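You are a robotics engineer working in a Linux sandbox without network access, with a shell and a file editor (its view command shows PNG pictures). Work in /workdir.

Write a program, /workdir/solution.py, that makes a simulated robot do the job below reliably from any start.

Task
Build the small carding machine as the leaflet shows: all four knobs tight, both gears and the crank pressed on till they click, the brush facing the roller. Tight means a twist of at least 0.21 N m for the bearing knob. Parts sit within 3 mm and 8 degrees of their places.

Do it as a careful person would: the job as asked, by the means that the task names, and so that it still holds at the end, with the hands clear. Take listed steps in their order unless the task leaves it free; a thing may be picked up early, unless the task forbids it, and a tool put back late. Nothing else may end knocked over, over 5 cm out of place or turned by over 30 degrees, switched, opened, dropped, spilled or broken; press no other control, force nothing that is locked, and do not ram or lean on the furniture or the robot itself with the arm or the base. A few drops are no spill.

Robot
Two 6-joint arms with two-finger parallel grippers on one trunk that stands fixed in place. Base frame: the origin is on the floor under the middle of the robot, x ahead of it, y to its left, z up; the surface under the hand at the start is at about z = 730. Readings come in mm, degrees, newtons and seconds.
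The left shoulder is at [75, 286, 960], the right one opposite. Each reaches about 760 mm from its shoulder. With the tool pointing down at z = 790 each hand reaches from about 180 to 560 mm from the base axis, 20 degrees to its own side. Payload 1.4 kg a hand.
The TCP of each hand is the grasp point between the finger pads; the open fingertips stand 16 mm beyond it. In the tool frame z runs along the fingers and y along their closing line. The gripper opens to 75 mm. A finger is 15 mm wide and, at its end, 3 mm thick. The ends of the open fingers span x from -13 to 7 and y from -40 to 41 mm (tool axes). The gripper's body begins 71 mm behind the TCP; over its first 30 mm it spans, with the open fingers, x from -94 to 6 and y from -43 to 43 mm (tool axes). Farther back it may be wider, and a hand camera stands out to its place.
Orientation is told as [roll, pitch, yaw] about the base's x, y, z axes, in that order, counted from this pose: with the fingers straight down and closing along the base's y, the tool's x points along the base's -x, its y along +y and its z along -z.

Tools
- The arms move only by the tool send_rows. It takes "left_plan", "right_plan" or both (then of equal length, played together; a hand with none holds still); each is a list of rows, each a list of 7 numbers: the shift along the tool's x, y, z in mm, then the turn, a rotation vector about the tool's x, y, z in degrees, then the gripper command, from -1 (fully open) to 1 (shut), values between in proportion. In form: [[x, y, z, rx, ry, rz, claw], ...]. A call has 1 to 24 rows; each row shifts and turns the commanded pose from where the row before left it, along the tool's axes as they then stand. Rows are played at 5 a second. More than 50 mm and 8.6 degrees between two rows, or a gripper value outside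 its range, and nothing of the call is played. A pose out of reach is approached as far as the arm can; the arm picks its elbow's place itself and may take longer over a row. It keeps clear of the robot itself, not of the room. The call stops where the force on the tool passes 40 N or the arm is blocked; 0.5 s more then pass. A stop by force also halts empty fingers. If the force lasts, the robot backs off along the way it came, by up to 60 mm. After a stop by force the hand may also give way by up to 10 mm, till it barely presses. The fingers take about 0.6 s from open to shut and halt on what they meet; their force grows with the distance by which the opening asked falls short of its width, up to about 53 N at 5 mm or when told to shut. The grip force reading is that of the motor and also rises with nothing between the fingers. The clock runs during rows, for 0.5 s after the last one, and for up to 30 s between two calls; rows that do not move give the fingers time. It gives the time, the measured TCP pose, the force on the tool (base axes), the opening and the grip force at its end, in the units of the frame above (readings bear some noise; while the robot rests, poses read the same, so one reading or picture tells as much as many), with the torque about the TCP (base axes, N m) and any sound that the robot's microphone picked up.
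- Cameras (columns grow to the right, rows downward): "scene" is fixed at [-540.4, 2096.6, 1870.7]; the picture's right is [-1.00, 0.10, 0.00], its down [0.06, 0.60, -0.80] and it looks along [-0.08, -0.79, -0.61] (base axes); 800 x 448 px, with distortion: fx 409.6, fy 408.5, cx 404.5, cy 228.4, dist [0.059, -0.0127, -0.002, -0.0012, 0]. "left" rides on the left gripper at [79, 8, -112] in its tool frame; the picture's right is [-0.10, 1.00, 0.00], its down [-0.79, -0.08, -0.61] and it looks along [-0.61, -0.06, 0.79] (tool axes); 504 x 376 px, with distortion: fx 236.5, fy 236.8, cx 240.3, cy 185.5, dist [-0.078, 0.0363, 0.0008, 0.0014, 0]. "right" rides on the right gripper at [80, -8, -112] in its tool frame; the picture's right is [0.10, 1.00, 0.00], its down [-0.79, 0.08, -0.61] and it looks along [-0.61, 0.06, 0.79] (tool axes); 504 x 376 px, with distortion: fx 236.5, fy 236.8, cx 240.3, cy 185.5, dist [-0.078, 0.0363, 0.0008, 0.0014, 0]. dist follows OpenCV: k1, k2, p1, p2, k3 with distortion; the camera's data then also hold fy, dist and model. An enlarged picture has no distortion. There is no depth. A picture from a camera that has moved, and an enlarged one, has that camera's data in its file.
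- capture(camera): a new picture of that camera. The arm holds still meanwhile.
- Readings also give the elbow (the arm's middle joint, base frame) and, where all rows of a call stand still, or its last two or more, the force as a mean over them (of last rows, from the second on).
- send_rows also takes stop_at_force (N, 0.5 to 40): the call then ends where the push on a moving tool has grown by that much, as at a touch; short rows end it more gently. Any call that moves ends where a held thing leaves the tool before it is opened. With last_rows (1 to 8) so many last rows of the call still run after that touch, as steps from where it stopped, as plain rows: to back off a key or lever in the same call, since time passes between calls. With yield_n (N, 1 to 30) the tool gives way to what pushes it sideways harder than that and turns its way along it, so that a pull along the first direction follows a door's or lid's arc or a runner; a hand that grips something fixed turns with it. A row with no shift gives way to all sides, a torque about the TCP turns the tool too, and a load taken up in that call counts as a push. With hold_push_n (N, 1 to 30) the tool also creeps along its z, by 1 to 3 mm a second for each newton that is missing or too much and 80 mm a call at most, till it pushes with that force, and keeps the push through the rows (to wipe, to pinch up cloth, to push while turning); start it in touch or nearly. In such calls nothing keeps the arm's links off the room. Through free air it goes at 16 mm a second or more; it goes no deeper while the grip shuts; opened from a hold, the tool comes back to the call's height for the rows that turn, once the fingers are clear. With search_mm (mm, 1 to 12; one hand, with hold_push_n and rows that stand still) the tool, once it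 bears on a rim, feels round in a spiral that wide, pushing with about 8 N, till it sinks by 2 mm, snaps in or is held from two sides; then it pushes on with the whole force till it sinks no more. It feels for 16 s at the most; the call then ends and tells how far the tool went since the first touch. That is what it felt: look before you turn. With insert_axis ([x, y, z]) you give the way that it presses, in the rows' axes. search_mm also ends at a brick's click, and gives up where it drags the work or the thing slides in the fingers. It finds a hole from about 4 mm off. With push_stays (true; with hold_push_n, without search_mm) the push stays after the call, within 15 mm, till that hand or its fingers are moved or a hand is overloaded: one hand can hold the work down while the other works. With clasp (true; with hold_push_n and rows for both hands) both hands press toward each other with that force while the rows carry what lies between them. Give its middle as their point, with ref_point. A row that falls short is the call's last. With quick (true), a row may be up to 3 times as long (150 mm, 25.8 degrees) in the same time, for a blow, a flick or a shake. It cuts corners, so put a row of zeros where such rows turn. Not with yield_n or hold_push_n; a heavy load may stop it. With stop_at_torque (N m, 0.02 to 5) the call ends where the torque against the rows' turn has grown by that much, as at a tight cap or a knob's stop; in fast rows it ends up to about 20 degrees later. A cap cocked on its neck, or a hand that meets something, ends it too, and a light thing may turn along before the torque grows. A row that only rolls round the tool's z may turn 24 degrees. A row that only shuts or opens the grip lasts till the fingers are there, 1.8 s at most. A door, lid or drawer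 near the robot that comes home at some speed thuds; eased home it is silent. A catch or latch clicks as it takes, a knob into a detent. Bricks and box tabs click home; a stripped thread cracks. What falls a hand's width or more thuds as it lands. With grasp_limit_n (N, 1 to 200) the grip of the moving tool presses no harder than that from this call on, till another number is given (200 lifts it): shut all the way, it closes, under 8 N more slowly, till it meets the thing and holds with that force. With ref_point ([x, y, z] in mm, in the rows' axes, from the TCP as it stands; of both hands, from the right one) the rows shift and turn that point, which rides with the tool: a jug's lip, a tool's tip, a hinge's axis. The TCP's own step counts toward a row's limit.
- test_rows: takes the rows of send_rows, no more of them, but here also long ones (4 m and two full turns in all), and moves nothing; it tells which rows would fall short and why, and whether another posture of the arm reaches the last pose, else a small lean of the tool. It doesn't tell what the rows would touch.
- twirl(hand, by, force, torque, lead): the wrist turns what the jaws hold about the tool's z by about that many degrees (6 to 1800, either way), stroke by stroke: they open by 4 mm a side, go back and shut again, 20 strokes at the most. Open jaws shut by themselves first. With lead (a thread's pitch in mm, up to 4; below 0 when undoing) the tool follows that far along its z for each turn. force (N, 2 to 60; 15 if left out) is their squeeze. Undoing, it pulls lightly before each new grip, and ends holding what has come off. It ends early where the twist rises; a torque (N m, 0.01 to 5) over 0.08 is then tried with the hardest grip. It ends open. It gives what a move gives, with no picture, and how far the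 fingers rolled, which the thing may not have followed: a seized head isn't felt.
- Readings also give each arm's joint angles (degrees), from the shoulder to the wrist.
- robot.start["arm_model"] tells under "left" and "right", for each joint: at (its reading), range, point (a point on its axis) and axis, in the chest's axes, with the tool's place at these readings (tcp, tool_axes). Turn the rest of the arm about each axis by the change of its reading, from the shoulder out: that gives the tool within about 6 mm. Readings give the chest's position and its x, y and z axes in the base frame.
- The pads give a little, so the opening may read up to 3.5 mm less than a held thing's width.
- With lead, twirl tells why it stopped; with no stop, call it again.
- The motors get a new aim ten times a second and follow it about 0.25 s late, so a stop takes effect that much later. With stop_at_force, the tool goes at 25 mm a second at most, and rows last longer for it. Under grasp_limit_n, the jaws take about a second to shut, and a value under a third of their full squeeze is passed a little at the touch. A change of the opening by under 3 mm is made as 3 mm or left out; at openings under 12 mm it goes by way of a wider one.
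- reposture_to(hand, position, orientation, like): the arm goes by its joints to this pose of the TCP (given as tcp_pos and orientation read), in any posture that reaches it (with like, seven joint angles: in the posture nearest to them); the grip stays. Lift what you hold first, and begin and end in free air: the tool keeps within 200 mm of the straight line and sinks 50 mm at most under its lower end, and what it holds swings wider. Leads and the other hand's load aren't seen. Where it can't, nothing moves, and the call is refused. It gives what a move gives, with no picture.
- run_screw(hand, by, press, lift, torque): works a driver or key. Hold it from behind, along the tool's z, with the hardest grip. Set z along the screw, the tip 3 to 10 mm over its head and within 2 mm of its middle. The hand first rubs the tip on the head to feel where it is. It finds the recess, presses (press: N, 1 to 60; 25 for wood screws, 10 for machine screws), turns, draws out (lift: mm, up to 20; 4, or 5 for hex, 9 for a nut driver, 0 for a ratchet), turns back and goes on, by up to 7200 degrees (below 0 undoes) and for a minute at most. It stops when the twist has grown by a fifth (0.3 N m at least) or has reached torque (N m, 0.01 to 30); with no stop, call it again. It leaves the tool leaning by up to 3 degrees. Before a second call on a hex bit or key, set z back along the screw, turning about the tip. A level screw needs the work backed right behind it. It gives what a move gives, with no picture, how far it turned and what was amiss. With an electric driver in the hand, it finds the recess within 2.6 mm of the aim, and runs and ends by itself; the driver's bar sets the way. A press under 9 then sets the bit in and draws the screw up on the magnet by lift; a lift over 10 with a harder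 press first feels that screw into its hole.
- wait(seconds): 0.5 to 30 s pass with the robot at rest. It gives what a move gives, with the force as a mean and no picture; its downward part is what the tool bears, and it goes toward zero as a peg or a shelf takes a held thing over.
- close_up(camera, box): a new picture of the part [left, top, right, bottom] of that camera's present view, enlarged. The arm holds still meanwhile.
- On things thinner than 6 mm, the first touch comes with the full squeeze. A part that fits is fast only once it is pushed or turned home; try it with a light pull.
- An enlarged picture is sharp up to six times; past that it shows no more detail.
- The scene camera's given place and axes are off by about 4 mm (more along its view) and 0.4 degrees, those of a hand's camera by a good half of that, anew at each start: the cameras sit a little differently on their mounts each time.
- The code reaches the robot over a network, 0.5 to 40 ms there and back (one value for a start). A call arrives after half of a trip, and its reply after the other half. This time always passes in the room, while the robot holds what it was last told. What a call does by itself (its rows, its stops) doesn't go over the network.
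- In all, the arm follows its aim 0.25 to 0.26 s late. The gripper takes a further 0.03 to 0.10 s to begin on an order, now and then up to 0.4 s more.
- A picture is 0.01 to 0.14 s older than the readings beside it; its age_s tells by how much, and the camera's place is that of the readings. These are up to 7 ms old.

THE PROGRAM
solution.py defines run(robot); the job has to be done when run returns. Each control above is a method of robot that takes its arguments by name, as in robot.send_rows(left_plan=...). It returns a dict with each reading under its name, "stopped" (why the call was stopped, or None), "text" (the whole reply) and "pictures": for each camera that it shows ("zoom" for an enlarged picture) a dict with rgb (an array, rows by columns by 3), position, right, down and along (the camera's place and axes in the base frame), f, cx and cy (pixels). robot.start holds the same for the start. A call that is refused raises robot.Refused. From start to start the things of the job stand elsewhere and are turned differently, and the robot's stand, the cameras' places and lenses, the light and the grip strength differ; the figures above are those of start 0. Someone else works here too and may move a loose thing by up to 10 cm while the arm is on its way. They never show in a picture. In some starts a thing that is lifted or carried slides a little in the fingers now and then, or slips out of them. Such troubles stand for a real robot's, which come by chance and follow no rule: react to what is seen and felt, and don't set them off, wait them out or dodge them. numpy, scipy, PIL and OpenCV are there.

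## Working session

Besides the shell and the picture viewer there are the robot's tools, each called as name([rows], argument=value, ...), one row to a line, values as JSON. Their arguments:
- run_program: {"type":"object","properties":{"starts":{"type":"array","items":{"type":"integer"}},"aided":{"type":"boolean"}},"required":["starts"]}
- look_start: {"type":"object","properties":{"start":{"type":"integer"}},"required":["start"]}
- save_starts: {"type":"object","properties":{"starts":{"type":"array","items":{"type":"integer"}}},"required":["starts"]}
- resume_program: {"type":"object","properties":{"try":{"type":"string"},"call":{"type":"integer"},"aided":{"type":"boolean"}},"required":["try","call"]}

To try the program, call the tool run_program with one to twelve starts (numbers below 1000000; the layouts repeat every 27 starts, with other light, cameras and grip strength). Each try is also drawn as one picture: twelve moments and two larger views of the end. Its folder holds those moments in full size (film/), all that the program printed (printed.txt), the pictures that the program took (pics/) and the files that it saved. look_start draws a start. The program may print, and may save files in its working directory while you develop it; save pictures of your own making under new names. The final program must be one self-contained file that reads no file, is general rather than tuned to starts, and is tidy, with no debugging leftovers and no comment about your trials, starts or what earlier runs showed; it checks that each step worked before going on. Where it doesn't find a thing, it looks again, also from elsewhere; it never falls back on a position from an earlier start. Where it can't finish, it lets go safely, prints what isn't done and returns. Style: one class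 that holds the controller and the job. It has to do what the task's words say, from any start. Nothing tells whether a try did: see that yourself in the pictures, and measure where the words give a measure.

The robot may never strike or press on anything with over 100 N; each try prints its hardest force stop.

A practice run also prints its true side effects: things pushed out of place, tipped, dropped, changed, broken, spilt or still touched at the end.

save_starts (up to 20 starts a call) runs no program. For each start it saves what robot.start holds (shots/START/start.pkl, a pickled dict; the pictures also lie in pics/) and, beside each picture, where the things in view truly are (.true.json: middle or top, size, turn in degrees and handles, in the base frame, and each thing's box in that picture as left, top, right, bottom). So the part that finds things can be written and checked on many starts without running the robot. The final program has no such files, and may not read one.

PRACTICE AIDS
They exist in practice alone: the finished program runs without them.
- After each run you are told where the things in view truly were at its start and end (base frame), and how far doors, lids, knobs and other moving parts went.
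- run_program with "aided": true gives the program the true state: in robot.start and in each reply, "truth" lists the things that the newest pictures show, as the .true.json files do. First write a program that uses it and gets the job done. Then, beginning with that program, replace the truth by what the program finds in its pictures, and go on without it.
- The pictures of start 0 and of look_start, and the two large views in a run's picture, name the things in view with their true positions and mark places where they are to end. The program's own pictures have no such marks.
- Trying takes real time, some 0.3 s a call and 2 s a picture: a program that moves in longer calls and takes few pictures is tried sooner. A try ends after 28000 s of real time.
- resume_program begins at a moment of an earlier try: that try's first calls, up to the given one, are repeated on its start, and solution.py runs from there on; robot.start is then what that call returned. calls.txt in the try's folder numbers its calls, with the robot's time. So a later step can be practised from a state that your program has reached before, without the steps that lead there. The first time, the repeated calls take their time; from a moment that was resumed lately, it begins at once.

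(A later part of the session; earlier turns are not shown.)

```bash
cd /workdir/dev && cat src/a_geometry.py src/c_kit.py src/c_kit2.py
```

```text
"""Builds the small carding machine with two arms and their hand cameras.

Every thing on the bench is described by boxes and rods. A Kalman filter fits their edges to the
pictures, and so keeps both the places of the things and the errors of the arms' readings up to date.
Grips and paths are chosen against the same shapes. Lengths are in mm, angles in degrees.
"""
import contextlib
import itertools
from types import SimpleNamespace

import cv2
import numpy as np
from scipy.ndimage import gaussian_filter1d, maximum_filter1d
from scipy.spatial import ConvexHull
from scipy.spatial.distance import cdist
from scipy.spatial.transform import Rotation

X, Y, Z = np.eye(3)
DOWN = np.diag([-1.0, 1.0, -1.0])
CUBE = np.array(list(itertools.product((-1.0, 1.0), repeat=3)))


# ---------------------------------------------------------------- poses

def spin(axis, degrees):
    """Rotation matrices about coordinate axis 0, 1 or 2."""
    angle = np.radians(degrees)
    i, j = (axis + 1) % 3, (axis + 2) % 3
    R = np.zeros(np.shape(angle) + (3, 3))
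    R[..., axis, axis] = 1
    R[..., i, i] = R[..., j, j] = np.cos(angle)
    R[..., j, i] = np.sin(angle)
    R[..., i, j] = -np.sin(angle)
    return R


def pose(p=(0, 0, 0), R=np.eye(3)):
    T = np.zeros(np.broadcast_shapes(np.shape(p)[:-1], np.shape(R)[:-2]) + (4, 4))
    T[..., :3, :3], T[..., :3, 3], T[..., 3, 3] = R, p, 1
    return T


def inverse(T):
    R = np.swapaxes(T[..., :3, :3], -1, -2)
    return pose(-(R @ T[..., :3, 3:])[..., 0], R)


def carry(T, points):
    """Points (n, 3) moved by one pose or by a stack of poses."""
    return np.asarray(points, float) @ np.swapaxes(T[..., :3, :3], -1, -2) + T[..., None, :3, 3]


def turning(vector):
    return Rotation.from_rotvec(vector, degrees=True).as_matrix()


def nudged(T, change):
    """The pose shifted by change[:3] and turned about its own origin by change[3:]."""
    change = np.asarray(change, float)
    return pose(T[..., :3, 3] + change[..., :3], turning(change[..., 3:]) @ T[..., :3, :3])


def shifted(T, shift):
    return pose(T[..., :3, 3] + shift, T[..., :3, :3])


def difference(A, B):
    """The change that nudges pose A into pose B."""
    turn = Rotation.from_matrix(B[..., :3, :3] @ np.swapaxes(A[..., :3, :3], -1, -2))
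    return np.concatenate([B[..., :3, 3] - A[..., :3, 3], turn.as_rotvec(degrees=True)], -1)


def length(v):
    return np.sqrt((np.asarray(v) ** 2).sum(-1))


def unit(v):
    return v / np.maximum(length(v), 1e-9)[..., None]


def grid(*values):
    return [g.ravel() for g in np.meshgrid(*values, indexing='ij')]


def twists(origin, axes=np.eye(3)):
    """Columns: motion at the base origin for unit shifts along, then unit turns about, the axes."""
    turns = np.radians(axes.T)
    return np.block([[axes, np.cross(origin, turns).T], [np.zeros((3, 3)), turns.T]])


# ---------------------------------------------------------------- arms

SIDE = {'left': 1, 'right': -1}
OTHER = {'left': 'right', 'right': 'left'}
JOINT_LOW = np.array([-148, -88, 2, -88, 2, -118.0])
JOINT_HIGH = np.array([173, 118, 175, 88, 178, 118.0])
SHOULDER = np.array([60, 300, 960.0])
SHOULDER_OUT, UPPER_ARM, FOREARM, WRIST = 20, 264, np.array([245, 0, 60.0]), 74
WRIST_TO_TCP = np.array([44, 0, 166.3])
FULL_OPENING = 75
STIFFNESS = np.radians([80, 80, 80, 10, 10, 10])  # N m for each degree that a joint is held off its aim


def forward(hand, q):
    """Tool poses for joint angles (..., 6), with a point on each joint's axis and those axes."""
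    side, q = SIDE[hand], np.moveaxis(np.asarray(q, float), -1, 0)
    swing = spin(2, -side * q[0])
    upper = swing @ spin(1, q[1])
    fore = upper @ spin(1, q[2] - 90)
    pitch = fore @ spin(1, q[3])
    yaw = pitch @ spin(2, side * (q[4] - 90))
    R = yaw @ spin(0, -side * q[5]) @ spin(1, 90)
    base = SHOULDER * [1, side, 1] + 0 * swing[..., 0]
    shoulder = base + SHOULDER_OUT * swing[..., 0]
    elbow = shoulder + UPPER_ARM * upper[..., 2]
    wrist = elbow + fore @ FOREARM
    centre = wrist + WRIST * pitch[..., 0]
    points = np.stack([base, shoulder, elbow, wrist, centre, centre], -2)
    across = swing[..., 1]
    axes = np.stack([-side * swing[..., 2], across, across, across, side * pitch[..., 2], -side * yaw[..., 0]], -2)
    return pose(centre + R @ WRIST_TO_TCP, R), points, axes


def backward(hand, T):
    """Joint angles for tool poses, and how much room (about mm) is left to the limits of the arm."""
    side, R = SIDE[hand], T[..., :3, :3]
    centre = T[..., :3, 3] - R @ WRIST_TO_TCP - SHOULDER * [1, side, 1]
    swing = np.degrees(np.arctan2(centre[..., 1], centre[..., 0]))
    M = spin(2, -swing) @ R @ spin(1, -90)
    pitch = np.arctan2(-M[..., 2, 0], M[..., 0, 0])
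    yaw = np.degrees(np.arcsin(np.clip(M[..., 1, 0], -1, 1)))
    roll = np.degrees(np.arctan2(-M[..., 1, 2], M[..., 1, 1]))
    out = length(centre[..., :2]) - SHOULDER_OUT - WRIST * np.cos(pitch)
    up = centre[..., 2] + WRIST * np.sin(pitch)
    span, a, b = np.hypot(out, up), UPPER_ARM, length(FOREARM)
    lean = np.degrees(np.arctan2(out, up) - np.arccos(np.clip((a * a + span ** 2 - b * b) / (2 * a * span), -1, 1)))
    bend = np.degrees(np.arccos(np.clip((span ** 2 - a * a - b * b) / (2 * a * b), -1, 1))
                      + np.arctan2(FOREARM[2], FOREARM[0]))
    q = np.stack([-side * swing, lean, bend, np.degrees(pitch) - lean - bend + 90, 90 + side * yaw, -side * roll], -1)
    return q, np.minimum(a + b - span, slack(q))


def slack(q):
    """How much room (about mm) joint angles leave to the stretched arm and to the joints' limits."""
    free = np.minimum(q - JOINT_LOW, JOINT_HIGH - q) - [6, 6, 0, 6, 20, 6]
    bend = np.radians(q[..., 2]) - np.arctan2(FOREARM[2], FOREARM[0])
    return np.minimum((UPPER_ARM + length(FOREARM)) * (1 - np.cos(np.maximum(bend, 0) / 2)), 4 * free.min(-1))


def strain(room):
    """The cost of working with little room: an arm that is nearly stretched follows its aim badly."""
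    return 25 / room + (19 / room) ** 4


def weight_torques(hand, q):
    """Rough torque (N m) of the arm's own weight about each joint."""
    tool, points, axes = forward(hand, q)
    links = (points[..., 1:5, :] + points[..., 2:6, :]) / 2
    centres = np.concatenate([links, carry(tool, [[-35, 0, -90]])], -2)
    newtons = np.array([14, 10, 4.5, 4, 7.0])
    beyond = np.arange(5) >= np.arange(6)[:, None] - 1
    arms = ((centres[..., None, :, :] - points[..., None, :]) * (newtons * beyond)[..., None]).sum(-2)
    return (np.cross(arms, -Z) * axes).sum(-1) / 1000


def hand_outline(opening):
    """Convex pieces of a hand in its tool frame, as corner points."""
    finger = np.array([[7.5, 0, 17], [7.5, 4, 17], [-7.5, 0, 17], [-7.5, 4, 17], [8, 0, -66], [8, 27, -66],
                       [8, 25, -48], [-58, 0, -41], [-58, 20, -41], [-58, 0, -66]]) + [0, opening / 2 - 0.5, 0]
    knuckle = np.array(list(itertools.product((-95, -50), (opening / 2 - 12, opening / 2 + 20), (-52, -66))))
    body = np.array(list(itertools.product((-95, 8), (-48, 48), (-62, -100))))
    return [finger, finger * [1, -1, 1], knuckle, knuckle * [1, -1, 1], body]


def hand_spheres():
    """Spheres (x, y, z, radius, finger side) that fill a shut hand in its tool frame."""
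    rows = [(14, 1.8, (-5, 0, 5)), (7, 2.4, (-10, -3, 4.5)), (-1, 3.2, (-17, -7, 4)), (-10, 4.2, (-24, -15, -6, 3)),
            (-22, 6.5, (-33, -21, -10, 1)), (-36, 9.5, (-43, -28, -14, -2)), (-52, 12.5, (-50, -35, -20, -5))]
    spheres = [(x, side * r, z, r, side) for z, r, xs in rows for x in xs for side in (1, -1)]
    spheres += [(x, side * 6, -63, 13, side) for x in (-82, -66) for side in (1, -1)]
    spheres += [(x, y, -78, 16, 0) for x in (-79, -55, -31, -8) for y in (-29, 0, 29)]
    spheres += [(-44, 0, z, 32, 0) for z in (-110, -140, -170, -195)] + [(-81, 0, -102, 19, 0)]
    spheres += [(x, 0, -125, 12, 0) for x in (0, 20, 40, 60)] + [(89, y, -122, 17, 0) for y in (-8, 8)]
    return np.array(spheres, float)


HAND_SPHERES = hand_spheres()


def hand_centres(opening):
    return HAND_SPHERES[:, :3] + np.multiply.outer(opening, HAND_SPHERES[:, 4:] * Y / 2)


def arm_spheres(hand, q):
    """Centres and radii of spheres round the links, from the wrist back to the shoulder."""
    _, points, axes = forward(hand, q)
    shoulder, elbow, wrist, centre = (points[..., k, :] for k in (1, 2, 3, 4))
    centres = [centre + 72 * SIDE[hand] * axes[..., 4, :]] + [wrist + s * (centre - wrist) for s in (0, 0.6)]
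    centres += [wrist + s * (elbow - wrist) for s in (0.25, 0.5, 0.75, 1)]
    centres += [elbow + s * (shoulder - elbow) for s in (0.25, 0.5, 0.75)]
    return np.stack(centres, -2), np.array([44, 44, 44, 42, 45, 50, 55, 50, 50, 50.0])


# ---------------------------------------------------------------- the kit

def bench_shapes():
    """The board with its holders and what stands round it, from the middle of the board's top."""
    shapes = [
        box('board', (-165, 165), (-440, 440), mark(0)),
        box('bench', (-165, 165), (-440, 440), (-9, 0), sharp=0),
        box('bench', (-200, 600), (-570, 1000), (-45, -9), sharp=0),
        box('any', (198, 420), (-225, 238), (-9, 71), sharp=0),
        box('any', (206, 420), (-212, 212), (71, 130), sharp=0),
        box('any', (245, 420), (-212, 212), (130, 200), sharp=0),
        box('any', (290, 420), (-212, 212), (200, 340), sharp=0),
        box('any', (-900, 600), (-700, -620), (-700, 900), sharp=0),
        box('pale', (-66, -44), (-6, 16), (0, 52)),
        box('pale', (-70, -40), (-140, -110), (0, 26.5)),
        box('hole', (-61, -49), (-131, -119), mark(26.5)),
        box('pale', (-53.5, -28.5), (-297, -263), (0, 22)),
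    ]
    shapes += [box('pale', x, (208, 300), (0, 27)) for x in ((-76.5, -71.5), (-58.5, -53.5))]
    shapes += [box('pale', x, (-220.5, -180), (0, 9.5)) for x in ((-66.5, -61.5), (-48.5, -43.5))]
    for x, (y, z) in itertools.product(((44, 52), (128, 136)), ((257.5, 55), (-262.5, 25))):
        shapes.append(box('pale', x, (y - 14, y + 14), (0, z)))
        shapes += [box('pale', x, ends, (z, z + 6)) for ends in ((y - 14, y - 5.5), (y + 5.5, y + 14))]
    shapes += [rod('pale', 2, (-130, y), 7, (0, 8), sharp=0) for y in (-90, -140, -190, -240)]
    return shapes


def frame_shapes():
    """The machine's base, from the point on the board under the middle of its four studs."""
    shapes = [
        box('black', (-50, 50), (-148, 183), (0, 8), sharp=0),
        box('oak', (-52, 52), (-150, 185), (8, 22), fillet=2),
        box('oak', (-20, 20), (85, 160), (22, 48)),
        box('pale', (-14, 14), (-144, -116), (22, 62)),
        box('hole', (-6, 6), (-136, -124), mark(62)),
        box('pale', (34, 50), (164, 180), (22, 74)),
        rod('hole', 2, (42, 172), 2.4, mark(74)),
        box('label', mark(-49), (-131, -59), (38, 51)),
    ]
    shapes += [box('oak', (x - 9, x + 9), (-148, 124), (22, 66)) for x in (-40, 40)]
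    shapes += [rod('steel', 2, at, 3, (66, 113), fillet=1.5) for at in itertools.product((-40, 40), (-108, 108))]
    shapes += [rod('brass', 2, (0, y), 3.5, (48, 57), fillet=2) for y in (95, 150)]
    return shapes


def bar_shapes(stuff, height, notched):
    """A bearing block or cap from its middle, lying along y; notched is +1 for notches on top."""
    top = height / 2
    shapes = [box(stuff, (-9, 9), (-121, 121), (-top, top))]
    shapes += [rod('hole', 2, (0, y), 3.5, mark(z)) for y in (-108, 108) for z in (-top, top)]
    for y in (-40.5, 40.5):
        shapes.append(box(stuff, (-9, 9), (y - 5.4, y + 5.4), mark(notched * top), sharp=0.5))
        shapes += [rod(stuff, 0, (y, notched * top), 5.4, mark(x), sharp=0.5) for x in (-9, 9)]
    return shapes


def chute_shapes():
    shapes = [box('cream', (-26, 26), (-56, 56), (0, 6))]
    shapes += [box('cream', x, (-56, 56), (6, 20)) for x in ((-26, -22), (22, 26))]
    return shapes + [rod('hole', 2, (0, y), 3.9, mark(z)) for y in (-27.5, 27.5) for z in (0, 6)]


def roller_shapes(radius, tip):
    """A roller from the middle of its drum, with the long end of its axle toward -x."""
    return [rod('card', 0, (0, 0), radius + 4, (-24, 24), sharp=0), rod('pale', 0, (0, 0), radius, (-27, 27), fillet=1.5),
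            rod('brass', 0, (0, 0), 12.8, mark(-27)), rod('steel', 0, (0, 0), 5, (-54, 52)),
            rod('steel', 0, (0, 0), 3.5, (-tip, -54), fillet=1)]


def gear_shapes(radius):
    shapes = [rod('yellow', 0, (0, 0), radius, (-5, 5), sharp=0.3)]
    for x in (-5, 5):
        shapes += [rod('brass', 0, (0, 0), 7.8, mark(x), sharp=0.5), rod('hole', 0, (0, 0), 4.6, mark(1.02 * x))]
    return shapes


def crank_shapes():
    """The crank from the middle of its hub, with the arm up and the handle toward -x."""
    return [rod('black', 0, (0, 0), 11.5, (-6, 6)), box('black', (-4.5, 3), (-6.7, 6.7), (0, 62), fillet=1.5),
            rod('pale', 0, (0, 55.5), 8.2, (-42.5, -5), fillet=5, sharp=0.6)]


def knob_shapes():
    return [rod('brass', 2, (0, 0), 7.3, (0, 21)), rod('black', 2, (0, 0), 14, (21, 33), fillet=1, sharp=0.5),
            rod('brass', 2, (0, 0), 6.6, mark(33)), rod('hole', 2, (0, 0), 3.9, mark(33.1))]


def washer_shapes():
    return [rod('brass', 2, (0, 0), 10.9, (0, 4))] + [rod('hole', 2, (0, 0), 4.1, mark(z)) for z in (0, 4)]


def pick_shapes():
    """The batt pick from the lower end of its handle."""
    return [rod('brown', 2, (0, 0), 7.1, (0, 54), fillet=4, sharp=0.6), rod('steel', 2, (0, 0), 1.5, (-50, 0))]


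def brush_shapes():
    """The brush from the root of its peg, with the bristles toward +y."""
    return [box('red', (-5.3, 5.3), (-5.3, 5.3), (-26, 0)), box('red', (-24, 24), (-8, 7.7), (0, 50), fillet=1.5),
            box('black', (-20.5, 20.5), (7.7, 31.5), (9, 30.5), sharp=0.3)]


MODELS = {
    'bench': make_model(bench_shapes()),
    'frame': make_model(frame_shapes()),
    'block': make_model(bar_shapes('pale', 16, 1), spin(1, [0, 90, 180, 270])),
    'cap': make_model(bar_shapes('brown', 14, -1), spin(1, [0, 90, 180, 270])),
    'chute': make_model(chute_shapes(), spin(1, [0, 180])),
    'small roller': make_model(roller_shapes(18, 65), spin(2, [0, 180])),
    'large roller': make_model(roller_shapes(48, 78), spin(2, [0, 180])),
    'washer': make_model(washer_shapes()),
    'knob': make_model(knob_shapes()),
    'large gear': make_model(gear_shapes(60.5)),
    'small gear': make_model(gear_shapes(22)),
    'crank': make_model(crank_shapes()),
    'pick': make_model(pick_shapes()),
    'brush': make_model(brush_shapes()),
}

TRUNK = make_model([rod('black', 2, (0, 0), 75, (0, 1800)), box('black', (-300, 173), (-440, 440), (794, 862)),
                    rod('black', 2, (60, 300), 64, (862, 1020)), rod('black', 2, (60, -300), 64, (862, 1020))])

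BOARD_HEIGHT = 739
FRAME_HOME = pose([95, -15, 0])

# Where the board's holders keep their parts.
HOLDERS = [('small roller', (90, -262.5, 29)), ('large roller', (90, 257.5, 59)), ('large gear', (-65, 253.3, 59.5)),
           ('small gear', (-55, -200.5, 20.5)), ('crank', (-41, -280, 11.5)), ('pick', (-55, 5, 52))]
LOOSE = ['chute', 'brush'] + 2 * ['block'] + 2 * ['cap'] + 4 * ['knob']
HOLDERS += [('washer', (-130, y, 8)) for y in (-90, -140, -190, -240)]



# ---------------------------------------------------------------- grips and seats

SPARE = 10  # by so much the fingers stand wider than the part before and after a grip
BACK_OFF = 32  # from so far behind the grip the hand comes in
HOVER = 12  # so far short of the first touch a part is lined up with its seat
KNOB_OPENING = 42  # the fingers swing back round a knob at this width
PITCH = 1.0
TWIST = 0.35  # N m at which a knob is left; it is tight from 0.21 on
FEEL = 2.5  # N with which a part feels for its seat
STRADDLE = 12  # the fingers' width when they press a part along an axle
HOLD_DOWN = 25  # N with which one hand holds the frame down while the other presses
PUSHES = (27, 33)  # N with which a part is pressed on, till it clicks
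DRAG = 6  # N with which a hand starts to draw one end of the frame
HANDOVER = 8  # what passing a part from hand to hand costs when grips are compared
LAST_RESORT = 60  # the cost of a grip that only serves to bring a part nearer; it has to close from above and below


def pinch(spot, axis, width, depths, cost=0.0, both_ways=False):
    """Grips that close along a coordinate axis on a spot, from all round; depth is the spot's z in the tool."""
    square = np.roll(np.eye(3), axis - 1, 0)
    return [(pose(spot, square @ spin(1, pitch) @ spin(2, roll)) @ pose(-depth * Z), width, cost + 0.3 * (depth - depths[0]))
            for pitch in range(0, 360, 10) for roll in (0, 180)[:1 + both_ways] for depth in depths]


def make_grips(kind, turns, *pinches):
    """All grips on a part. Those that differ only by one of the part's own symmetries form a family."""
    model = MODELS[kind]
    tool, width, cost = map(np.array, zip(*itertools.chain(*pinches)))
    centres = carry(tool, hand_centres(width + 5))
    gap = distance(model, centres.reshape(-1, 3)).reshape(len(tool), -1) - HAND_SPHERES[:, 3]
    fits, count = np.flatnonzero(gap.min(1) > 1), len(turns)
    return SimpleNamespace(tool=(turns[:, None] @ tool[fits]).reshape(-1, 4, 4), width=np.tile(width[fits], count),
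                           cost=np.tile(cost[fits], count), turns=turns)


def symmetries(axis, step, flip=None):
    """Turns about an axis, and also upside down about the point flip."""
    turns = pose(R=spin(axis, np.arange(0, 360, step)))
    if flip is None:
        return turns
    return np.concatenate([turns, turns @ pose(flip, spin((axis + 1) % 3, 180)) @ inverse(pose(flip))])


def bar_grips(kind, height):
    places = [(0, 0, 18), (25, 0, 18), (55, 0, 18), (80, 0, 18), (0, 2, height), (65, 2, height), (88, 2, height)]
    return make_grips(kind, symmetries(2, 180), *[pinch((0, y, 0), axis, width, (11.5, 15), (y / 45) ** 2, True)
                                                  for y, axis, width in places])


GRIPS = {
    'block': bar_grips('block', 16),
    'cap': bar_grips('cap', 14),
    'chute': make_grips('chute', symmetries(2, 180), *[pinch((0, y, 13), 0, 52, (10,), y / 40, True) for y in (0, 22, 44)],
                        *[pinch((24, y, 15), 0, 4, (12,), 3, True) for y in (-25, 0, 25)]),
    'small roller': make_grips('small roller', symmetries(0, 20), pinch((0, 0, 0), 1, 43, (4, 8), 2),
                               *[pinch((0, 0, r), 0, 60, (8,), 0, True) for r in (13.5, 16)]),
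    'large roller': make_grips('large roller', symmetries(0, 20), pinch((-67, 0, 0), 1, 7, (6,), LAST_RESORT),
                               *[pinch((0, 0, r), 0, 54, (8,), 0, True) for r in (24, 36)]),
    'washer': make_grips('washer', symmetries(2, 20, 2 * Z), pinch((0, 0, 2), 1, 21.8, (11, 13, 15))),
    'knob': make_grips('knob', symmetries(2, 15), pinch((0, 0, 27), 1, 28, (8, 12)), pinch((0, 0, 9), 1, 14.6, (10,), 4)),
    'large gear': make_grips('large gear', symmetries(0, 20, 0 * Z), pinch((0, 0, 36), 0, 10, (8,)), pinch((0, 0, 48), 0, 10, (8,), 1)),
    'small gear': make_grips('small gear', symmetries(0, 20, 0 * Z), pinch((0, 0, 0), 1, 43, (10, 13)), pinch((0, 0, 15), 0, 10, (10,))),
    'crank': make_grips('crank', symmetries(0, 360), pinch((0, 0, 0), 1, 23, (11, 13), 0, True), pinch((-1, 0, 32), 1, 13.4, (10,), 0, True),
                        pinch((-1, 0, 32), 0, 7.5, (8,), 1, True), *[pinch((x, 0, 55.5), axis, 16.4, (10,), 2, True) for x in (-20, -30) for axis in (1, 2)]),
    'pick': make_grips('pick', symmetries(2, 15), pinch((0, 0, 36), 1, 14.2, (6, 11)), pinch((0, 0, 16), 1, 14.2, (6, 11), 1)),
    'brush': make_grips('brush', symmetries(2, 360), *[pinch((0, 0, z), 0, 48, (8, 12), 0, True) for z in (14, 38)],
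                        *[pinch((x, 0, 42), 1, 15.7, (10,), 2, True) for x in (-14, 0, 14)],
                        *[pinch((0, 0, -14), axis, 10.6, (10,), 3, True) for axis in (0, 1)]),
}


# The frame is drawn along the board by its near studs.
NEAR_STUDS = np.array([[-40, 108, 0], [-40, -108, 0.0]])
STUD_GRIPS = np.array([turn @ tool for turn in symmetries(2, 20) for z in (88, 108) for tool, _, _ in pinch((0, 0, z), 1, 6, (12,))])


def seat(name, kind, place, entry, spots, way=Z, turn=np.eye(3), rest=0, axle=None):
    """A part's place on the frame. Its spots meet the frame when it is still entry short of there, along way."""
    return SimpleNamespace(name=name, kind=kind, home=pose(place, turn), entry=entry, way=way, rest=rest, axle=axle,
                           spots=np.array(spots, float), part=None)


def leaflet():
    """The seats in the order in which they are filled."""
    rails = {'far': 40, 'near': -40}
    studs = {f'{rail} {end}': (x, y) for rail, x in rails.items() for end, y in (('left', 108), ('right', -108))}
    return [
        seat('feed chute', 'chute', (0, 122.5, 48), 9, [(0, -27.5, 0), (0, 27.5, 0)]),
        *[seat(f'{rail} block', 'block', (x, 0, 74), 47, [(0, -108, -8), (0, 108, -8)]) for rail, x in rails.items()],
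        seat('large roller', 'large roller', (0, -40.5, 82), 6, [(-40, 0, -5), (40, 0, -5)]),
        seat('small roller', 'small roller', (0, 40.5, 82), 6, [(-40, 0, -5), (40, 0, -5)]),
        *[seat(f'{rail} cap', 'cap', (x, 0, 89), 31, [(0, -108, -7), (0, 108, -7)]) for rail, x in rails.items()],
        *[seat(f'{stud} washer', 'washer', (*at, 96), 17, [(0, 0, 0)]) for stud, at in studs.items()],
        *[seat(f'{stud} knob', 'knob', (*at, 100), 13, [(0, 0, 0)], rest=6) for stud, at in studs.items()],
        seat('large gear', 'large gear', (-59, 40.5, 82), 10.5, [(5, 0, 0)], -X, rest=3.5, axle=4),
        seat('small gear', 'small gear', (-59, -40.5, 82), 24, [(5, 0, 0)], -X, rest=13, axle=3),
        seat('crank', 'crank', (-71, -40.5, 82), 13, [(6, 0, 0)], -X, spin(0, 180), rest=3.5, axle=3),
        seat('pick', 'pick', (42, 172, 74), 50, [(0, 0, -50)]),
        seat('brush', 'brush', (0, -130, 62), 26, [(0, 0, -26)]),
    ]
```

```bash
cd /workdir/dev && cat src/d_state.py src/e_vision.py
```

```text
# ---------------------------------------------------------------- the controller and the job

# An arm's part of the filter state: joint offsets, joint flex per N m, arm mount, camera mount, and what holds
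# for the present posture only: the joints' play and a shift of the tool.
OFFSET, FLEX, BASE, MOUNT, PLAY, SHIFT = (slice(k, k + 6) for k in range(0, 36, 6))
PASSING = slice(PLAY.start, None)
USUAL_FLEX = np.array([0, 0.05, 0.05, 0.5, 0.7, 0.7])
ARM_DOUBT = np.r_[[1.5, 1.5, 1.5, 3, 3, 3], 0.4 * USUAL_FLEX + 0.001, [3.0] * 3, [1.2] * 3, [1.6] * 3, [0.3] * 3,
                  [0.1, 0.07, 0.07, 0.13, 0.13, 0.15], [1.1] * 3]

TRIES = 6  # how often a seat is tried before the job is given up
FOUND = 0.55  # the share of its edges that must show for a thing to count as seen
SLIP = np.array([1.2, 0.15, 1.2, 0.4, 2.5, 0.4])  # how a held part may have moved in the fingers between two looks
BUDGE = np.array([0.6, 0.6, 0, 0, 0, 0.15])  # how the frame may have moved after a touch


class Trouble(Exception):
    """A step did not go as planned."""


class CardingMachineBuilder:
    def __init__(self, robot):
        self.robot = robot
        self.reading = robot.start
        self.random = np.random.default_rng(0)
        self.things = []
        self.seats = leaflet()
        self.clicks = 0
        self.cov = np.zeros((0, 0))
        self.arms = {}
        for hand in SIDE:
            lens = robot.start['pictures'][hand]
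            read = self.read_pose(hand)
            self.arms[hand] = SimpleNamespace(
                slot=self.new_slot(ARM_DOUBT), errors=np.zeros(len(ARM_DOUBT)), lens=lens, gain=np.ones(3),
                mount=inverse(read) @ self.picture_pose(lens), aim=read, sag=np.zeros(6), claw=-1.0, load=None, width=0.0,
                joints=self.read_joints(hand))
        self.bench = self.add_thing('bench', None, np.eye(4), [25, 30, 3, 0.1, 0.1, 3])
        self.frame = self.add_thing('frame', self.bench, FRAME_HOME, [1, 1, 0.1, 0.05, 0.05, 0.3])
        for kind, place in HOLDERS:
            self.add_thing(kind, self.bench, pose(place), [0.7, 0.7, 0.3, 1, 1, 1])

    # ------------------------------------------------------------ what is believed

    def new_slot(self, doubt):
        start = len(self.cov)
        self.cov = np.pad(self.cov, (0, len(doubt)))
        self.cov[start:, start:] = np.diag(np.square(doubt))
        return slice(start, len(self.cov))

    def add_thing(self, kind, parent, local, doubt):
        """Enter a thing that rides on parent: a thing, a hand's name, or None for the room."""
        thing = SimpleNamespace(kind=kind, model=MODELS[kind], parent=parent, local=local, slot=self.new_slot(doubt),
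                                lost=True, checked=True, left_at=None, support=0.0, mass=0.0, evidence=0.0)
        self.things.append(thing)
        return thing

    def believe(self, thing, parent, local, doubt):
        """Replace what is known of a thing's place."""
        thing.parent, thing.local, thing.lost = parent, local, False
        self.cov[thing.slot] = self.cov[:, thing.slot] = 0
        self.loosen(thing, doubt)

    def loosen(self, thing, doubt, pivot=None):
        """Add doubt along and about the parent's axes; the turns are about the pivot or the thing's origin."""
        spread = np.diag(np.array(doubt, float))
        if pivot is not None:
            spread[:3, 3:] = np.cross(np.radians(spread[3:, 3:]), thing.local[:3, 3] - pivot).T
        self.cov[thing.slot, thing.slot] += spread @ spread.T

    def mistrust(self, hand):
        """Allow for the tool standing much farther from its readings than is usual."""
        entries = np.arange(len(self.cov))[self.arms[hand].slot][PASSING]
        self.cov[entries, entries] += np.square(4 * ARM_DOUBT[PASSING])

    def read_pose(self, hand):
        R = Rotation.from_euler('xyz', self.reading[hand + '_orientation'], degrees=True).as_matrix()
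        return pose(self.reading[hand + '_tcp_pos'], R @ DOWN)

    def read_joints(self, hand):
        return np.delete(self.reading[hand + '_joint angles'], 2)

    def opening(self, hand):
        return self.reading[hand + '_width']

    @staticmethod
    def picture_pose(picture):
        u, _, vt = np.linalg.svd(np.column_stack([picture['right'], picture['down'], picture['along']]))
        return pose(picture['position'], u @ vt)

    def joint_error(self, hand, q):
        errors = self.arms[hand].errors
        return errors[OFFSET] + errors[PLAY] + (USUAL_FLEX + errors[FLEX]) * weight_torques(hand, q)

    def base_error(self, hand):
        shoulder, errors = pose(SHOULDER * [1, SIDE[hand], 1]), self.arms[hand].errors
        return shifted(nudged(shoulder, errors[BASE]), errors[SHIFT]) @ inverse(shoulder)

    def tool_at(self, hand, q):
        return self.base_error(hand) @ forward(hand, q)[0]

    def joints_for(self, hand, tools):
        """True joint angles for true tool poses, and the room that is left, also to what the robot reads."""
        q, room = backward(hand, inverse(self.base_error(hand)) @ tools)
        return q, np.minimum(room, slack(q - self.arms[hand].errors[OFFSET]))

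    def joints(self, hand):
        q = self.read_joints(hand)
        return q + self.joint_error(hand, q)

    def where(self, what):
        """The true pose of a thing or of a hand's tool."""
        if what is None:
            return np.eye(4)
        if isinstance(what, str):
            read, true = forward(what, [self.read_joints(what), self.joints(what)])[0]
            return self.base_error(what) @ true @ inverse(read) @ self.read_pose(what)
        return self.where(what.parent) @ what.local

    def sensitivity(self, what):
        """How a thing or a tool moves with each entry of the filter state, as twists."""
        M = np.zeros((6, len(self.cov)))
        if isinstance(what, str):
            _, points, axes = forward(what, self.joints(what))
            each = np.radians(np.c_[np.cross(points, axes), axes]).T
            flex = each * weight_torques(what, self.read_joints(what))
            M[:, self.arms[what].slot] = np.c_[each, flex, twists(points[0]), np.zeros((6, 6)), each, np.eye(6, 3)]
        elif what is not None:
            parent = self.where(what.parent)
            M = self.sensitivity(what.parent)
            M[:, what.slot] = twists((parent @ what.local)[:3, 3], parent[:3, :3])
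        return M

    def camera(self, hand):
        arm = self.arms[hand]
        return self.where(hand) @ nudged(arm.mount, arm.errors[MOUNT])

    def camera_sensitivity(self, hand):
        M = self.sensitivity(hand)
        M[:, self.arms[hand].slot][:, MOUNT] = twists(self.camera(hand)[:3, 3], self.where(hand)[:3, :3])
        return M

    def correct(self, change):
        for arm in self.arms.values():
            arm.errors = arm.errors + change[arm.slot]
        for thing in self.things:
            if change[thing.slot].any():
                thing.local = nudged(thing.local, change[thing.slot])

    def snapshot(self):
        return self.cov.copy(), [a.errors for a in self.arms.values()], [t.local for t in self.things]

    def restore(self, snapshot):
        self.cov = snapshot[0].copy()
        for arm, errors in zip(self.arms.values(), snapshot[1]):
            arm.errors = errors
        for thing, local in zip(self.things, snapshot[2]):
            thing.local = local

    def take_reading(self, reply):
        """Keep a move's readings. What was learned for one posture fades as the joints turn."""
        self.reading = reply
        self.clicks += 'snap' in reply.get('heard', '')
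        for hand, arm in self.arms.items():
            q = self.read_joints(hand)
            travel = np.abs(q - arm.joints)
            keep = np.exp(-np.r_[travel / 6 + travel.max() / 30, [travel[:3].max() / 60] * 3])
            entries = np.arange(len(self.cov))[arm.slot][PASSING]
            arm.joints, arm.errors = q, arm.errors.copy()
            arm.errors[PASSING] *= keep
            self.cov[entries] *= keep[:, None]
            self.cov[:, entries] *= keep
            self.cov[entries, entries] += (1 - keep ** 2) * ARM_DOUBT[PASSING] ** 2

    # ------------------------------------------------------------ seeing

    def prepare_view(self, hand, picture):
        """A picture with its colours balanced, and a mask of what the hands cover."""
        rgb = (picture['rgb'] * self.arms[hand].gain).astype(np.float32)
        view = SimpleNamespace(hand=hand, rgb=rgb, f=picture['f'], blurred={}, on_bench=None,
                               centre=np.array([picture['cx'], picture['cy']]), size=np.array(rgb.shape[1::-1]))
        view.covered = np.zeros(rgb.shape[:2], np.uint8)
        to_camera = inverse(self.camera(hand))
        for owner in SIDE:
            pieces = [carry(to_camera @ self.where(owner), p) for p in hand_outline(self.opening(owner))]
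            if owner != hand:
                centres, radii = self.arm_shape(owner, self.joints(owner))
                ring = spin(2, np.arange(0, 360, 45)) @ X
                pieces += [c + 1.1 * r * ring for c, r in zip(carry(to_camera, centres), radii) if c[2] > r > 10]
            for piece in pieces:
                if piece[:, 2].max() > 10:
                    corners = self.project(view, np.maximum(piece, [-np.inf, -np.inf, 10]))
                    cv2.fillConvexPoly(view.covered, cv2.convexHull(corners.astype(np.int32)), 1)
        view.covered = cv2.dilate(view.covered, np.ones((5, 5), np.uint8))
        return view

    def balance(self, hand, picture):
        """Set a camera's colour gains by the green of the board."""
        tone = tones(picture['rgb'])
        green = (tone[..., 1] < 0) & (tone[..., 2] - tone[..., 1] > 0.12) & (np.abs(tone[..., 0] - 4.55) < 0.55)
        if green.mean() > 0.02:
            self.arms[hand].gain = BOARD_COLOUR / np.median(picture['rgb'][green], axis=0)

    def keep(self, view):
        """Tie a view to the bench, so that it stays of use when the arm has moved on."""
        view.on_bench = inverse(self.where(self.bench)) @ self.camera(view.hand)
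        return view

    def eye(self, view):
        return self.camera(view.hand) if view.on_bench is None else self.where(self.bench) @ view.on_bench

    @staticmethod
    def project(view, points):
        return view.f * points[..., :2] / np.maximum(points[..., 2:], 1) + view.centre

    @staticmethod
    def in_view(view, pixels):
        inside = ((pixels > 2) & (pixels < view.size - 3)).all(-1)
        column, row = np.moveaxis(np.where(inside[..., None], pixels, 0).astype(int), -1, 0)
        return inside & (view.covered[row, column] == 0)

    def first_hits(self, origin, rays, own=None, own_shapes=None, without=()):
        """How far along each ray the known things are met, and the stuff met there."""
        depth, stuff = cast(TRUNK, origin, rays).min(1), np.full(len(rays), STUFF['any'])
        ways = unit(rays)
        for thing in self.things:
            if thing.lost or any(thing is t for t in without):
                continue
            T, model = self.where(thing), thing.model
            middle = carry(T, [model.centre])[0] - origin
            near = np.flatnonzero(middle @ middle - (ways @ middle) ** 2 < model.extent @ model.extent)
            if len(near):
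                enter = cast(model, (origin - T[:3, 3]) @ T[:3, :3], rays[near] @ T[:3, :3])
                if thing is own:
                    enter[np.arange(len(near)), own_shapes[near]] = np.inf
                first = enter.min(1)
                nearer = first < depth[near]
                depth[near[nearer]] = first[nearer]
                stuff[near[nearer]] = model.stuff[enter.argmin(1)[nearer]]
        return depth, stuff

    def outline(self, view, thing, spacing):
        """Points along the edges of a thing that the view should show, about spacing pixels apart."""
        camera, T, edges = self.eye(view), self.where(thing), thing.model.edges
        relative = inverse(camera) @ T
        point = carry(relative, edges['point'])
        pixel = self.project(view, point)
        stride = np.maximum(spacing * point[:, 2] / view.f / edges['step'], 1)
        chosen = (point[:, 2] > 25) & ((edges['place'] + stride / 2) % stride < 1)
        chosen &= (np.abs(pixel - view.size / 2) < view.size).all(1)
        if not chosen.any():
            return None
        point, e = point[chosen], {name: column[chosen] for name, column in edges.items()}
        tangent, first, second = (e[name] @ relative[:3, :3].T for name in ('tangent', 'first', 'second'))
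        sight = unit(point)
        outward = unit(np.cross(tangent, sight))
        outward *= np.where((outward * (first + second)).sum(1) < 0, -1, 1)[:, None]
        facing = -np.stack([(first * sight).sum(1), (second * sight).sum(1)])
        limb, flat = length(first) == 0, e['radius'] == 0
        crease = (facing.min(0) > 0.08) & ~flat
        graze = np.where(limb, np.minimum(e['radius'] / length(point), 1), 0)[:, None]
        point = point + e['radius'][:, None] * np.where(crease[:, None], unit(first + second), outward - graze * sight)
        pixel = self.project(view, point)
        shown = (limb | flat | (facing.max(0) > 0.03)) & self.in_view(view, pixel)
        shown &= length(np.cross(tangent, sight)) > 0.15
        if not shown.any():
            return None
        point, tangent, outward, pixel, crease = (v[shown] for v in (point, tangent, outward, pixel, crease))
        e = {name: column[shown] for name, column in e.items()}
        scale = view.f / point[:, 2]
        beside = point + outward * (2 / scale + 0.2)[:, None]
        depth, behind = self.first_hits(camera[:3, 3], beside @ camera[:3, :3].T, thing, e['shape'])
        shown = (1 - depth) * length(point) < np.where(e['radius'] == 0, 0.6, 1.5) + 4 / scale
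        way = unit(self.project(view, point + 0.1 * tangent) - pixel)
        normal = way[:, ::-1] * [1, -1]
        normal *= np.sign(((self.project(view, beside) - pixel) * normal).sum(1))[:, None]
        gradient = np.c_[normal, -(normal * point[:, :2]).sum(1) / point[:, 2]] * scale[:, None] @ camera[:3, :3].T
        inner = thing.model.stuff[e['shape']]
        outer = np.where(crease, inner, behind)
        contrast = length((STUFF_TONES[inner] - STUFF_TONES[outer]).mean(1) * [1, 1.5, 1.5])
        found = dict(pixel=pixel, normal=normal, scale=scale, inner=inner, outer=outer, edge=e['edge'], shape=e['shape'], point=carry(camera, point),
                     sharp=e['sharp'], worth=np.minimum(e['sharp'] + 0.3, 1) * np.clip(0.25 + contrast, 0, 1),
                     lever=np.c_[gradient, np.cross(carry(camera, point), gradient)])
        return SimpleNamespace(**{name: v[shown] for name, v in found.items()}) if shown.sum() > 2 else None

    @staticmethod
    def edge_profiles(view, line, step):
        """How much the picture looks like each expected edge, at 41 places across it."""
        if step not in view.blurred:
            view.blurred[step] = cv2.GaussianBlur(view.rgb, (0, 0), max(0.6 * step, 0.5))
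        across = np.arange(-24, 25)[:, None] * step * line.normal[:, None]
        colours = 0
        for aside in (-1.5, 0, 1.5):
            at = (line.pixel + aside * max(step, 1) * line.normal[:, ::-1] * [1, -1])[:, None] + across
            at = at.astype(np.float32)
            colours = colours + cv2.remap(view.blurred[step], at[..., 0], at[..., 1], cv2.INTER_LINEAR,
                                          borderMode=cv2.BORDER_REPLICATE) / 3
        fine = step < 1
        slope = length(gaussian_filter1d(np.sqrt(colours + 8), 1.7 if fine else 1, axis=1, order=1))[:, 4:-4]
        slope *= 2 if fine else 1
        reach = 4 if fine else 2
        tone = tones(colours)
        inner = np.exp(-mismatch(tone[:, 4 - reach:45 - reach], line.inner[:, None]).min(-1) / 16)
        outer = np.exp(-mismatch(tone[:, 4 + reach:45 + reach], line.outer[:, None]).min(-1) / 16)
        likeness = slope ** 2 / (slope ** 2 + 0.3 ** 2) * (0.1 + 0.9 * inner) * (0.3 + 0.7 * outer)
        peak = np.zeros(slope.shape, bool)
        peak[:, 1:-1] = (slope[:, 1:-1] > slope[:, :-2]) & (slope[:, 1:-1] >= slope[:, 2:])
        peak &= slope > 0.4 * maximum_filter1d(slope, 9, axis=1)
        before, after = np.roll(slope, 1, 1), np.roll(slope, -1, 1)
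        between = 0.5 * (before - after) / np.minimum(before - 2 * slope + after, -1e-6)
        return likeness * peak, (np.arange(-20, 21) + np.clip(between, -0.5, 0.5)) * step

    def gather(self, views, things, spacing):
        """The outlines of things in views, each with the pixels it moves by per entry of the state."""
        lines = []
        for view in views:
            seeing = self.camera_sensitivity(view.hand) if view.on_bench is None else self.sensitivity(self.bench)
            for thing in things:
                line = self.outline(view, thing, spacing)
                if line:
                    line.view, line.thing = view, thing
                    line.J = line.lever @ (self.sensitivity(thing) - seeing)
                    lines.append(line)
        return lines

    def rough_fit(self, lines, step, start):
        """The change of state, among those the filter finds plausible, that lays most edges on the picture's."""
        J, worth = (np.concatenate([getattr(line, name) for line in lines]) for name in ('J', 'worth'))
        likeness = np.concatenate([self.edge_profiles(line.view, line, step)[0] for line in lines])
        used = np.flatnonzero(J.any(0))
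        values, vectors = np.linalg.eigh(self.cov[np.ix_(used, used)])
        root = vectors * np.sqrt(np.maximum(values, 0))
        moves = J[:, used] @ root
        power, ways = np.linalg.eigh(moves.T @ moves / len(J))
        power, ways = np.sqrt(np.maximum(power[-10:], 1e-9)) / step, ways[:, -10:]
        moves = moves @ ways / step
        origin = ways.T @ np.linalg.lstsq(root, start[used], rcond=1e-6)[0]
        best, rows = np.zeros((1, len(power))), 41 * np.arange(len(J))
        for spread, blur in ((9, 3), (4, 2.5), (2.5, 2), (1.5, 1.5), (1, 1.2), (0.6, 1), (0.3, 1)):
            score = gaussian_filter1d(likeness, blur, axis=1, mode='constant') * 2.5 * blur
            score = np.minimum(score, 1)
            score = (score - score.mean(1, keepdims=True)) * worth[:, None]
            score[:, [0, -1]] = 0
            jitter = self.random.normal(size=(400, len(power))) * np.minimum(spread / power, 0.35 * np.sqrt(spread))
            tries = np.r_[best, best[self.random.integers(len(best), size=400)] + jitter]
            places = np.clip(np.rint(tries @ moves.T).astype(int) + 20, 0, 40)
            merit = score.ravel()[rows + places].sum(1) - 0.004 * worth.sum() * ((tries + origin) ** 2).sum(1)
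            best = tries[np.argsort(-merit)[:25]]
        change = np.zeros(len(self.cov))
        change[used] = root @ ways @ best[0]
        return change

    def fine_fit(self, lines, start, widths):
        """Least squares on the nearest edges. Gives the change of state and the information gained."""
        J, sharp, scale = (np.concatenate([getattr(line, name) for line in lines]) for name in ('J', 'sharp', 'scale'))
        likeness, place = map(np.concatenate, zip(*[self.edge_profiles(line.view, line, 0.5) for line in lines]))
        edge = np.concatenate([1000 * k + line.edge for k, line in enumerate(lines)])
        owner = edge // 1000
        change, rows, used = np.zeros(len(self.cov)), np.arange(len(J)), np.flatnonzero(J.any(0))
        flaw = (0.3 ** 2 + (0.15 * scale) ** 2) / sharp ** 2
        trust = np.ones(len(lines))
        for width in widths:
            tolerance = np.sqrt(width ** 2 + flaw)[:, None]
            fit = likeness * np.exp(-0.5 * ((place - (J @ change)[:, None]) / tolerance) ** 2)
            nearest = fit.argmax(1)
            hit = fit[rows, nearest]
            for k, line in enumerate(lines):
                found = np.minimum(hit[owner == k] / 0.5, 1)
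                line.mass, line.hits = line.worth.sum(), line.worth @ found
                line.evidence = (line.worth / (1 + np.bincount(line.edge)[line.edge] / 8)) @ (found - 0.4)
                trust[k] = np.clip((line.hits / line.mass - 0.25) / 0.2, 0.02, 1)
            hit = np.minimum(hit / 0.5, 1) ** 2 * trust[owner]
            weight = hit / (0.5 ** 2 + (1 + np.bincount(edge, hit)[edge] / 3) * flaw)
            weighted = J[:, used].T * weight
            information = weighted @ J[:, used]
            pull = weighted @ place[rows, nearest] + information @ start[used]
            gain = self.cov[:, used] @ np.linalg.inv(np.eye(len(used)) + information @ self.cov[np.ix_(used, used)])
            change = gain @ pull - start
        return change, gain @ information @ self.cov[used]

    def match(self, views, things):
        """Fit things to views together. Gives the share of their edges that was found, and how many were due."""
        lines = self.gather(views, things, 12)
        if not lines:
            return 0.0, 0.0
        J = np.concatenate([line.J for line in lines])
        spread = np.percentile(np.sqrt(((J @ self.cov) * J).sum(1)), 80)
        total = np.zeros(len(self.cov))
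        steps = [s for s in (8, 4, 2, 1) if spread > 3.5 * s] + [0.5] * int(spread > 1.5)
        for step in steps:
            change = self.rough_fit(lines, step, total)
            self.correct(change)
            total += change
            lines = self.gather(views, things, 9) or lines
        for widths in ((2.5, 2, 1.5), (1.5, 1, 1)):
            lines = self.gather(views, things, 5) or lines
            change, learned = self.fine_fit(lines, total, widths)
            self.correct(change)
            total += change
        self.cov = self.cov - (learned + learned.T) / 2
        for thing in things:
            own = [line for line in lines if line.thing is thing]
            thing.mass = sum(line.mass for line in own)
            thing.support = sum(line.hits for line in own) / max(thing.mass, 1e-9)
            thing.evidence = sum(line.evidence for line in own)
        mass = sum(line.mass for line in lines)
        return sum(line.hits for line in lines) / mass, mass

    def doubt(self, thing):
        """How far (mm) a thing's outline may be off on its parent."""
        variance = np.diag(self.cov)[thing.slot]
        return np.sqrt(variance[:3].sum() + variance[3:].sum() * np.radians(length(thing.model.extent)) ** 2 / 3)

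    def with_riders(self, thing):
        """A thing, and the parts that are mounted on it."""
        return [thing] + [place.part for place in self.seats if place.part and place.part.parent is thing]

    def attempt(self, views, things, least):
        """Match things to views, and keep the outcome only if its support is at least so high."""
        before = self.snapshot()
        support, mass = self.match(views, things)
        if support < least or mass < 5:
            self.restore(before)
        return support, mass

    def absorb(self, views):
        """Update all beliefs by new views: first on what is well known, then thing by thing."""
        present = [t for t in self.things if not t.lost]
        for thing in present:
            thing.support = thing.mass = 0.0
        vague = [self.with_riders(t) for t in present
                 if isinstance(t.parent, str) or t.parent is not None and self.doubt(t) > 3]
        firm = [t for t in present if not any(t is other for group in vague for other in group)]
        before = self.snapshot()
        support, mass = self.attempt(views, firm, 0.45)
        if support < FOUND and mass > 60:
            usual = self.snapshot()
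            self.restore(before)
            for hand in {view.hand for view in views}:
                self.mistrust(hand)
            if self.match(views, firm)[0] < max(support + 0.05, 0.45):
                self.restore(usual)
        for group in vague:
            self.attempt(views, group, 0.45)
```

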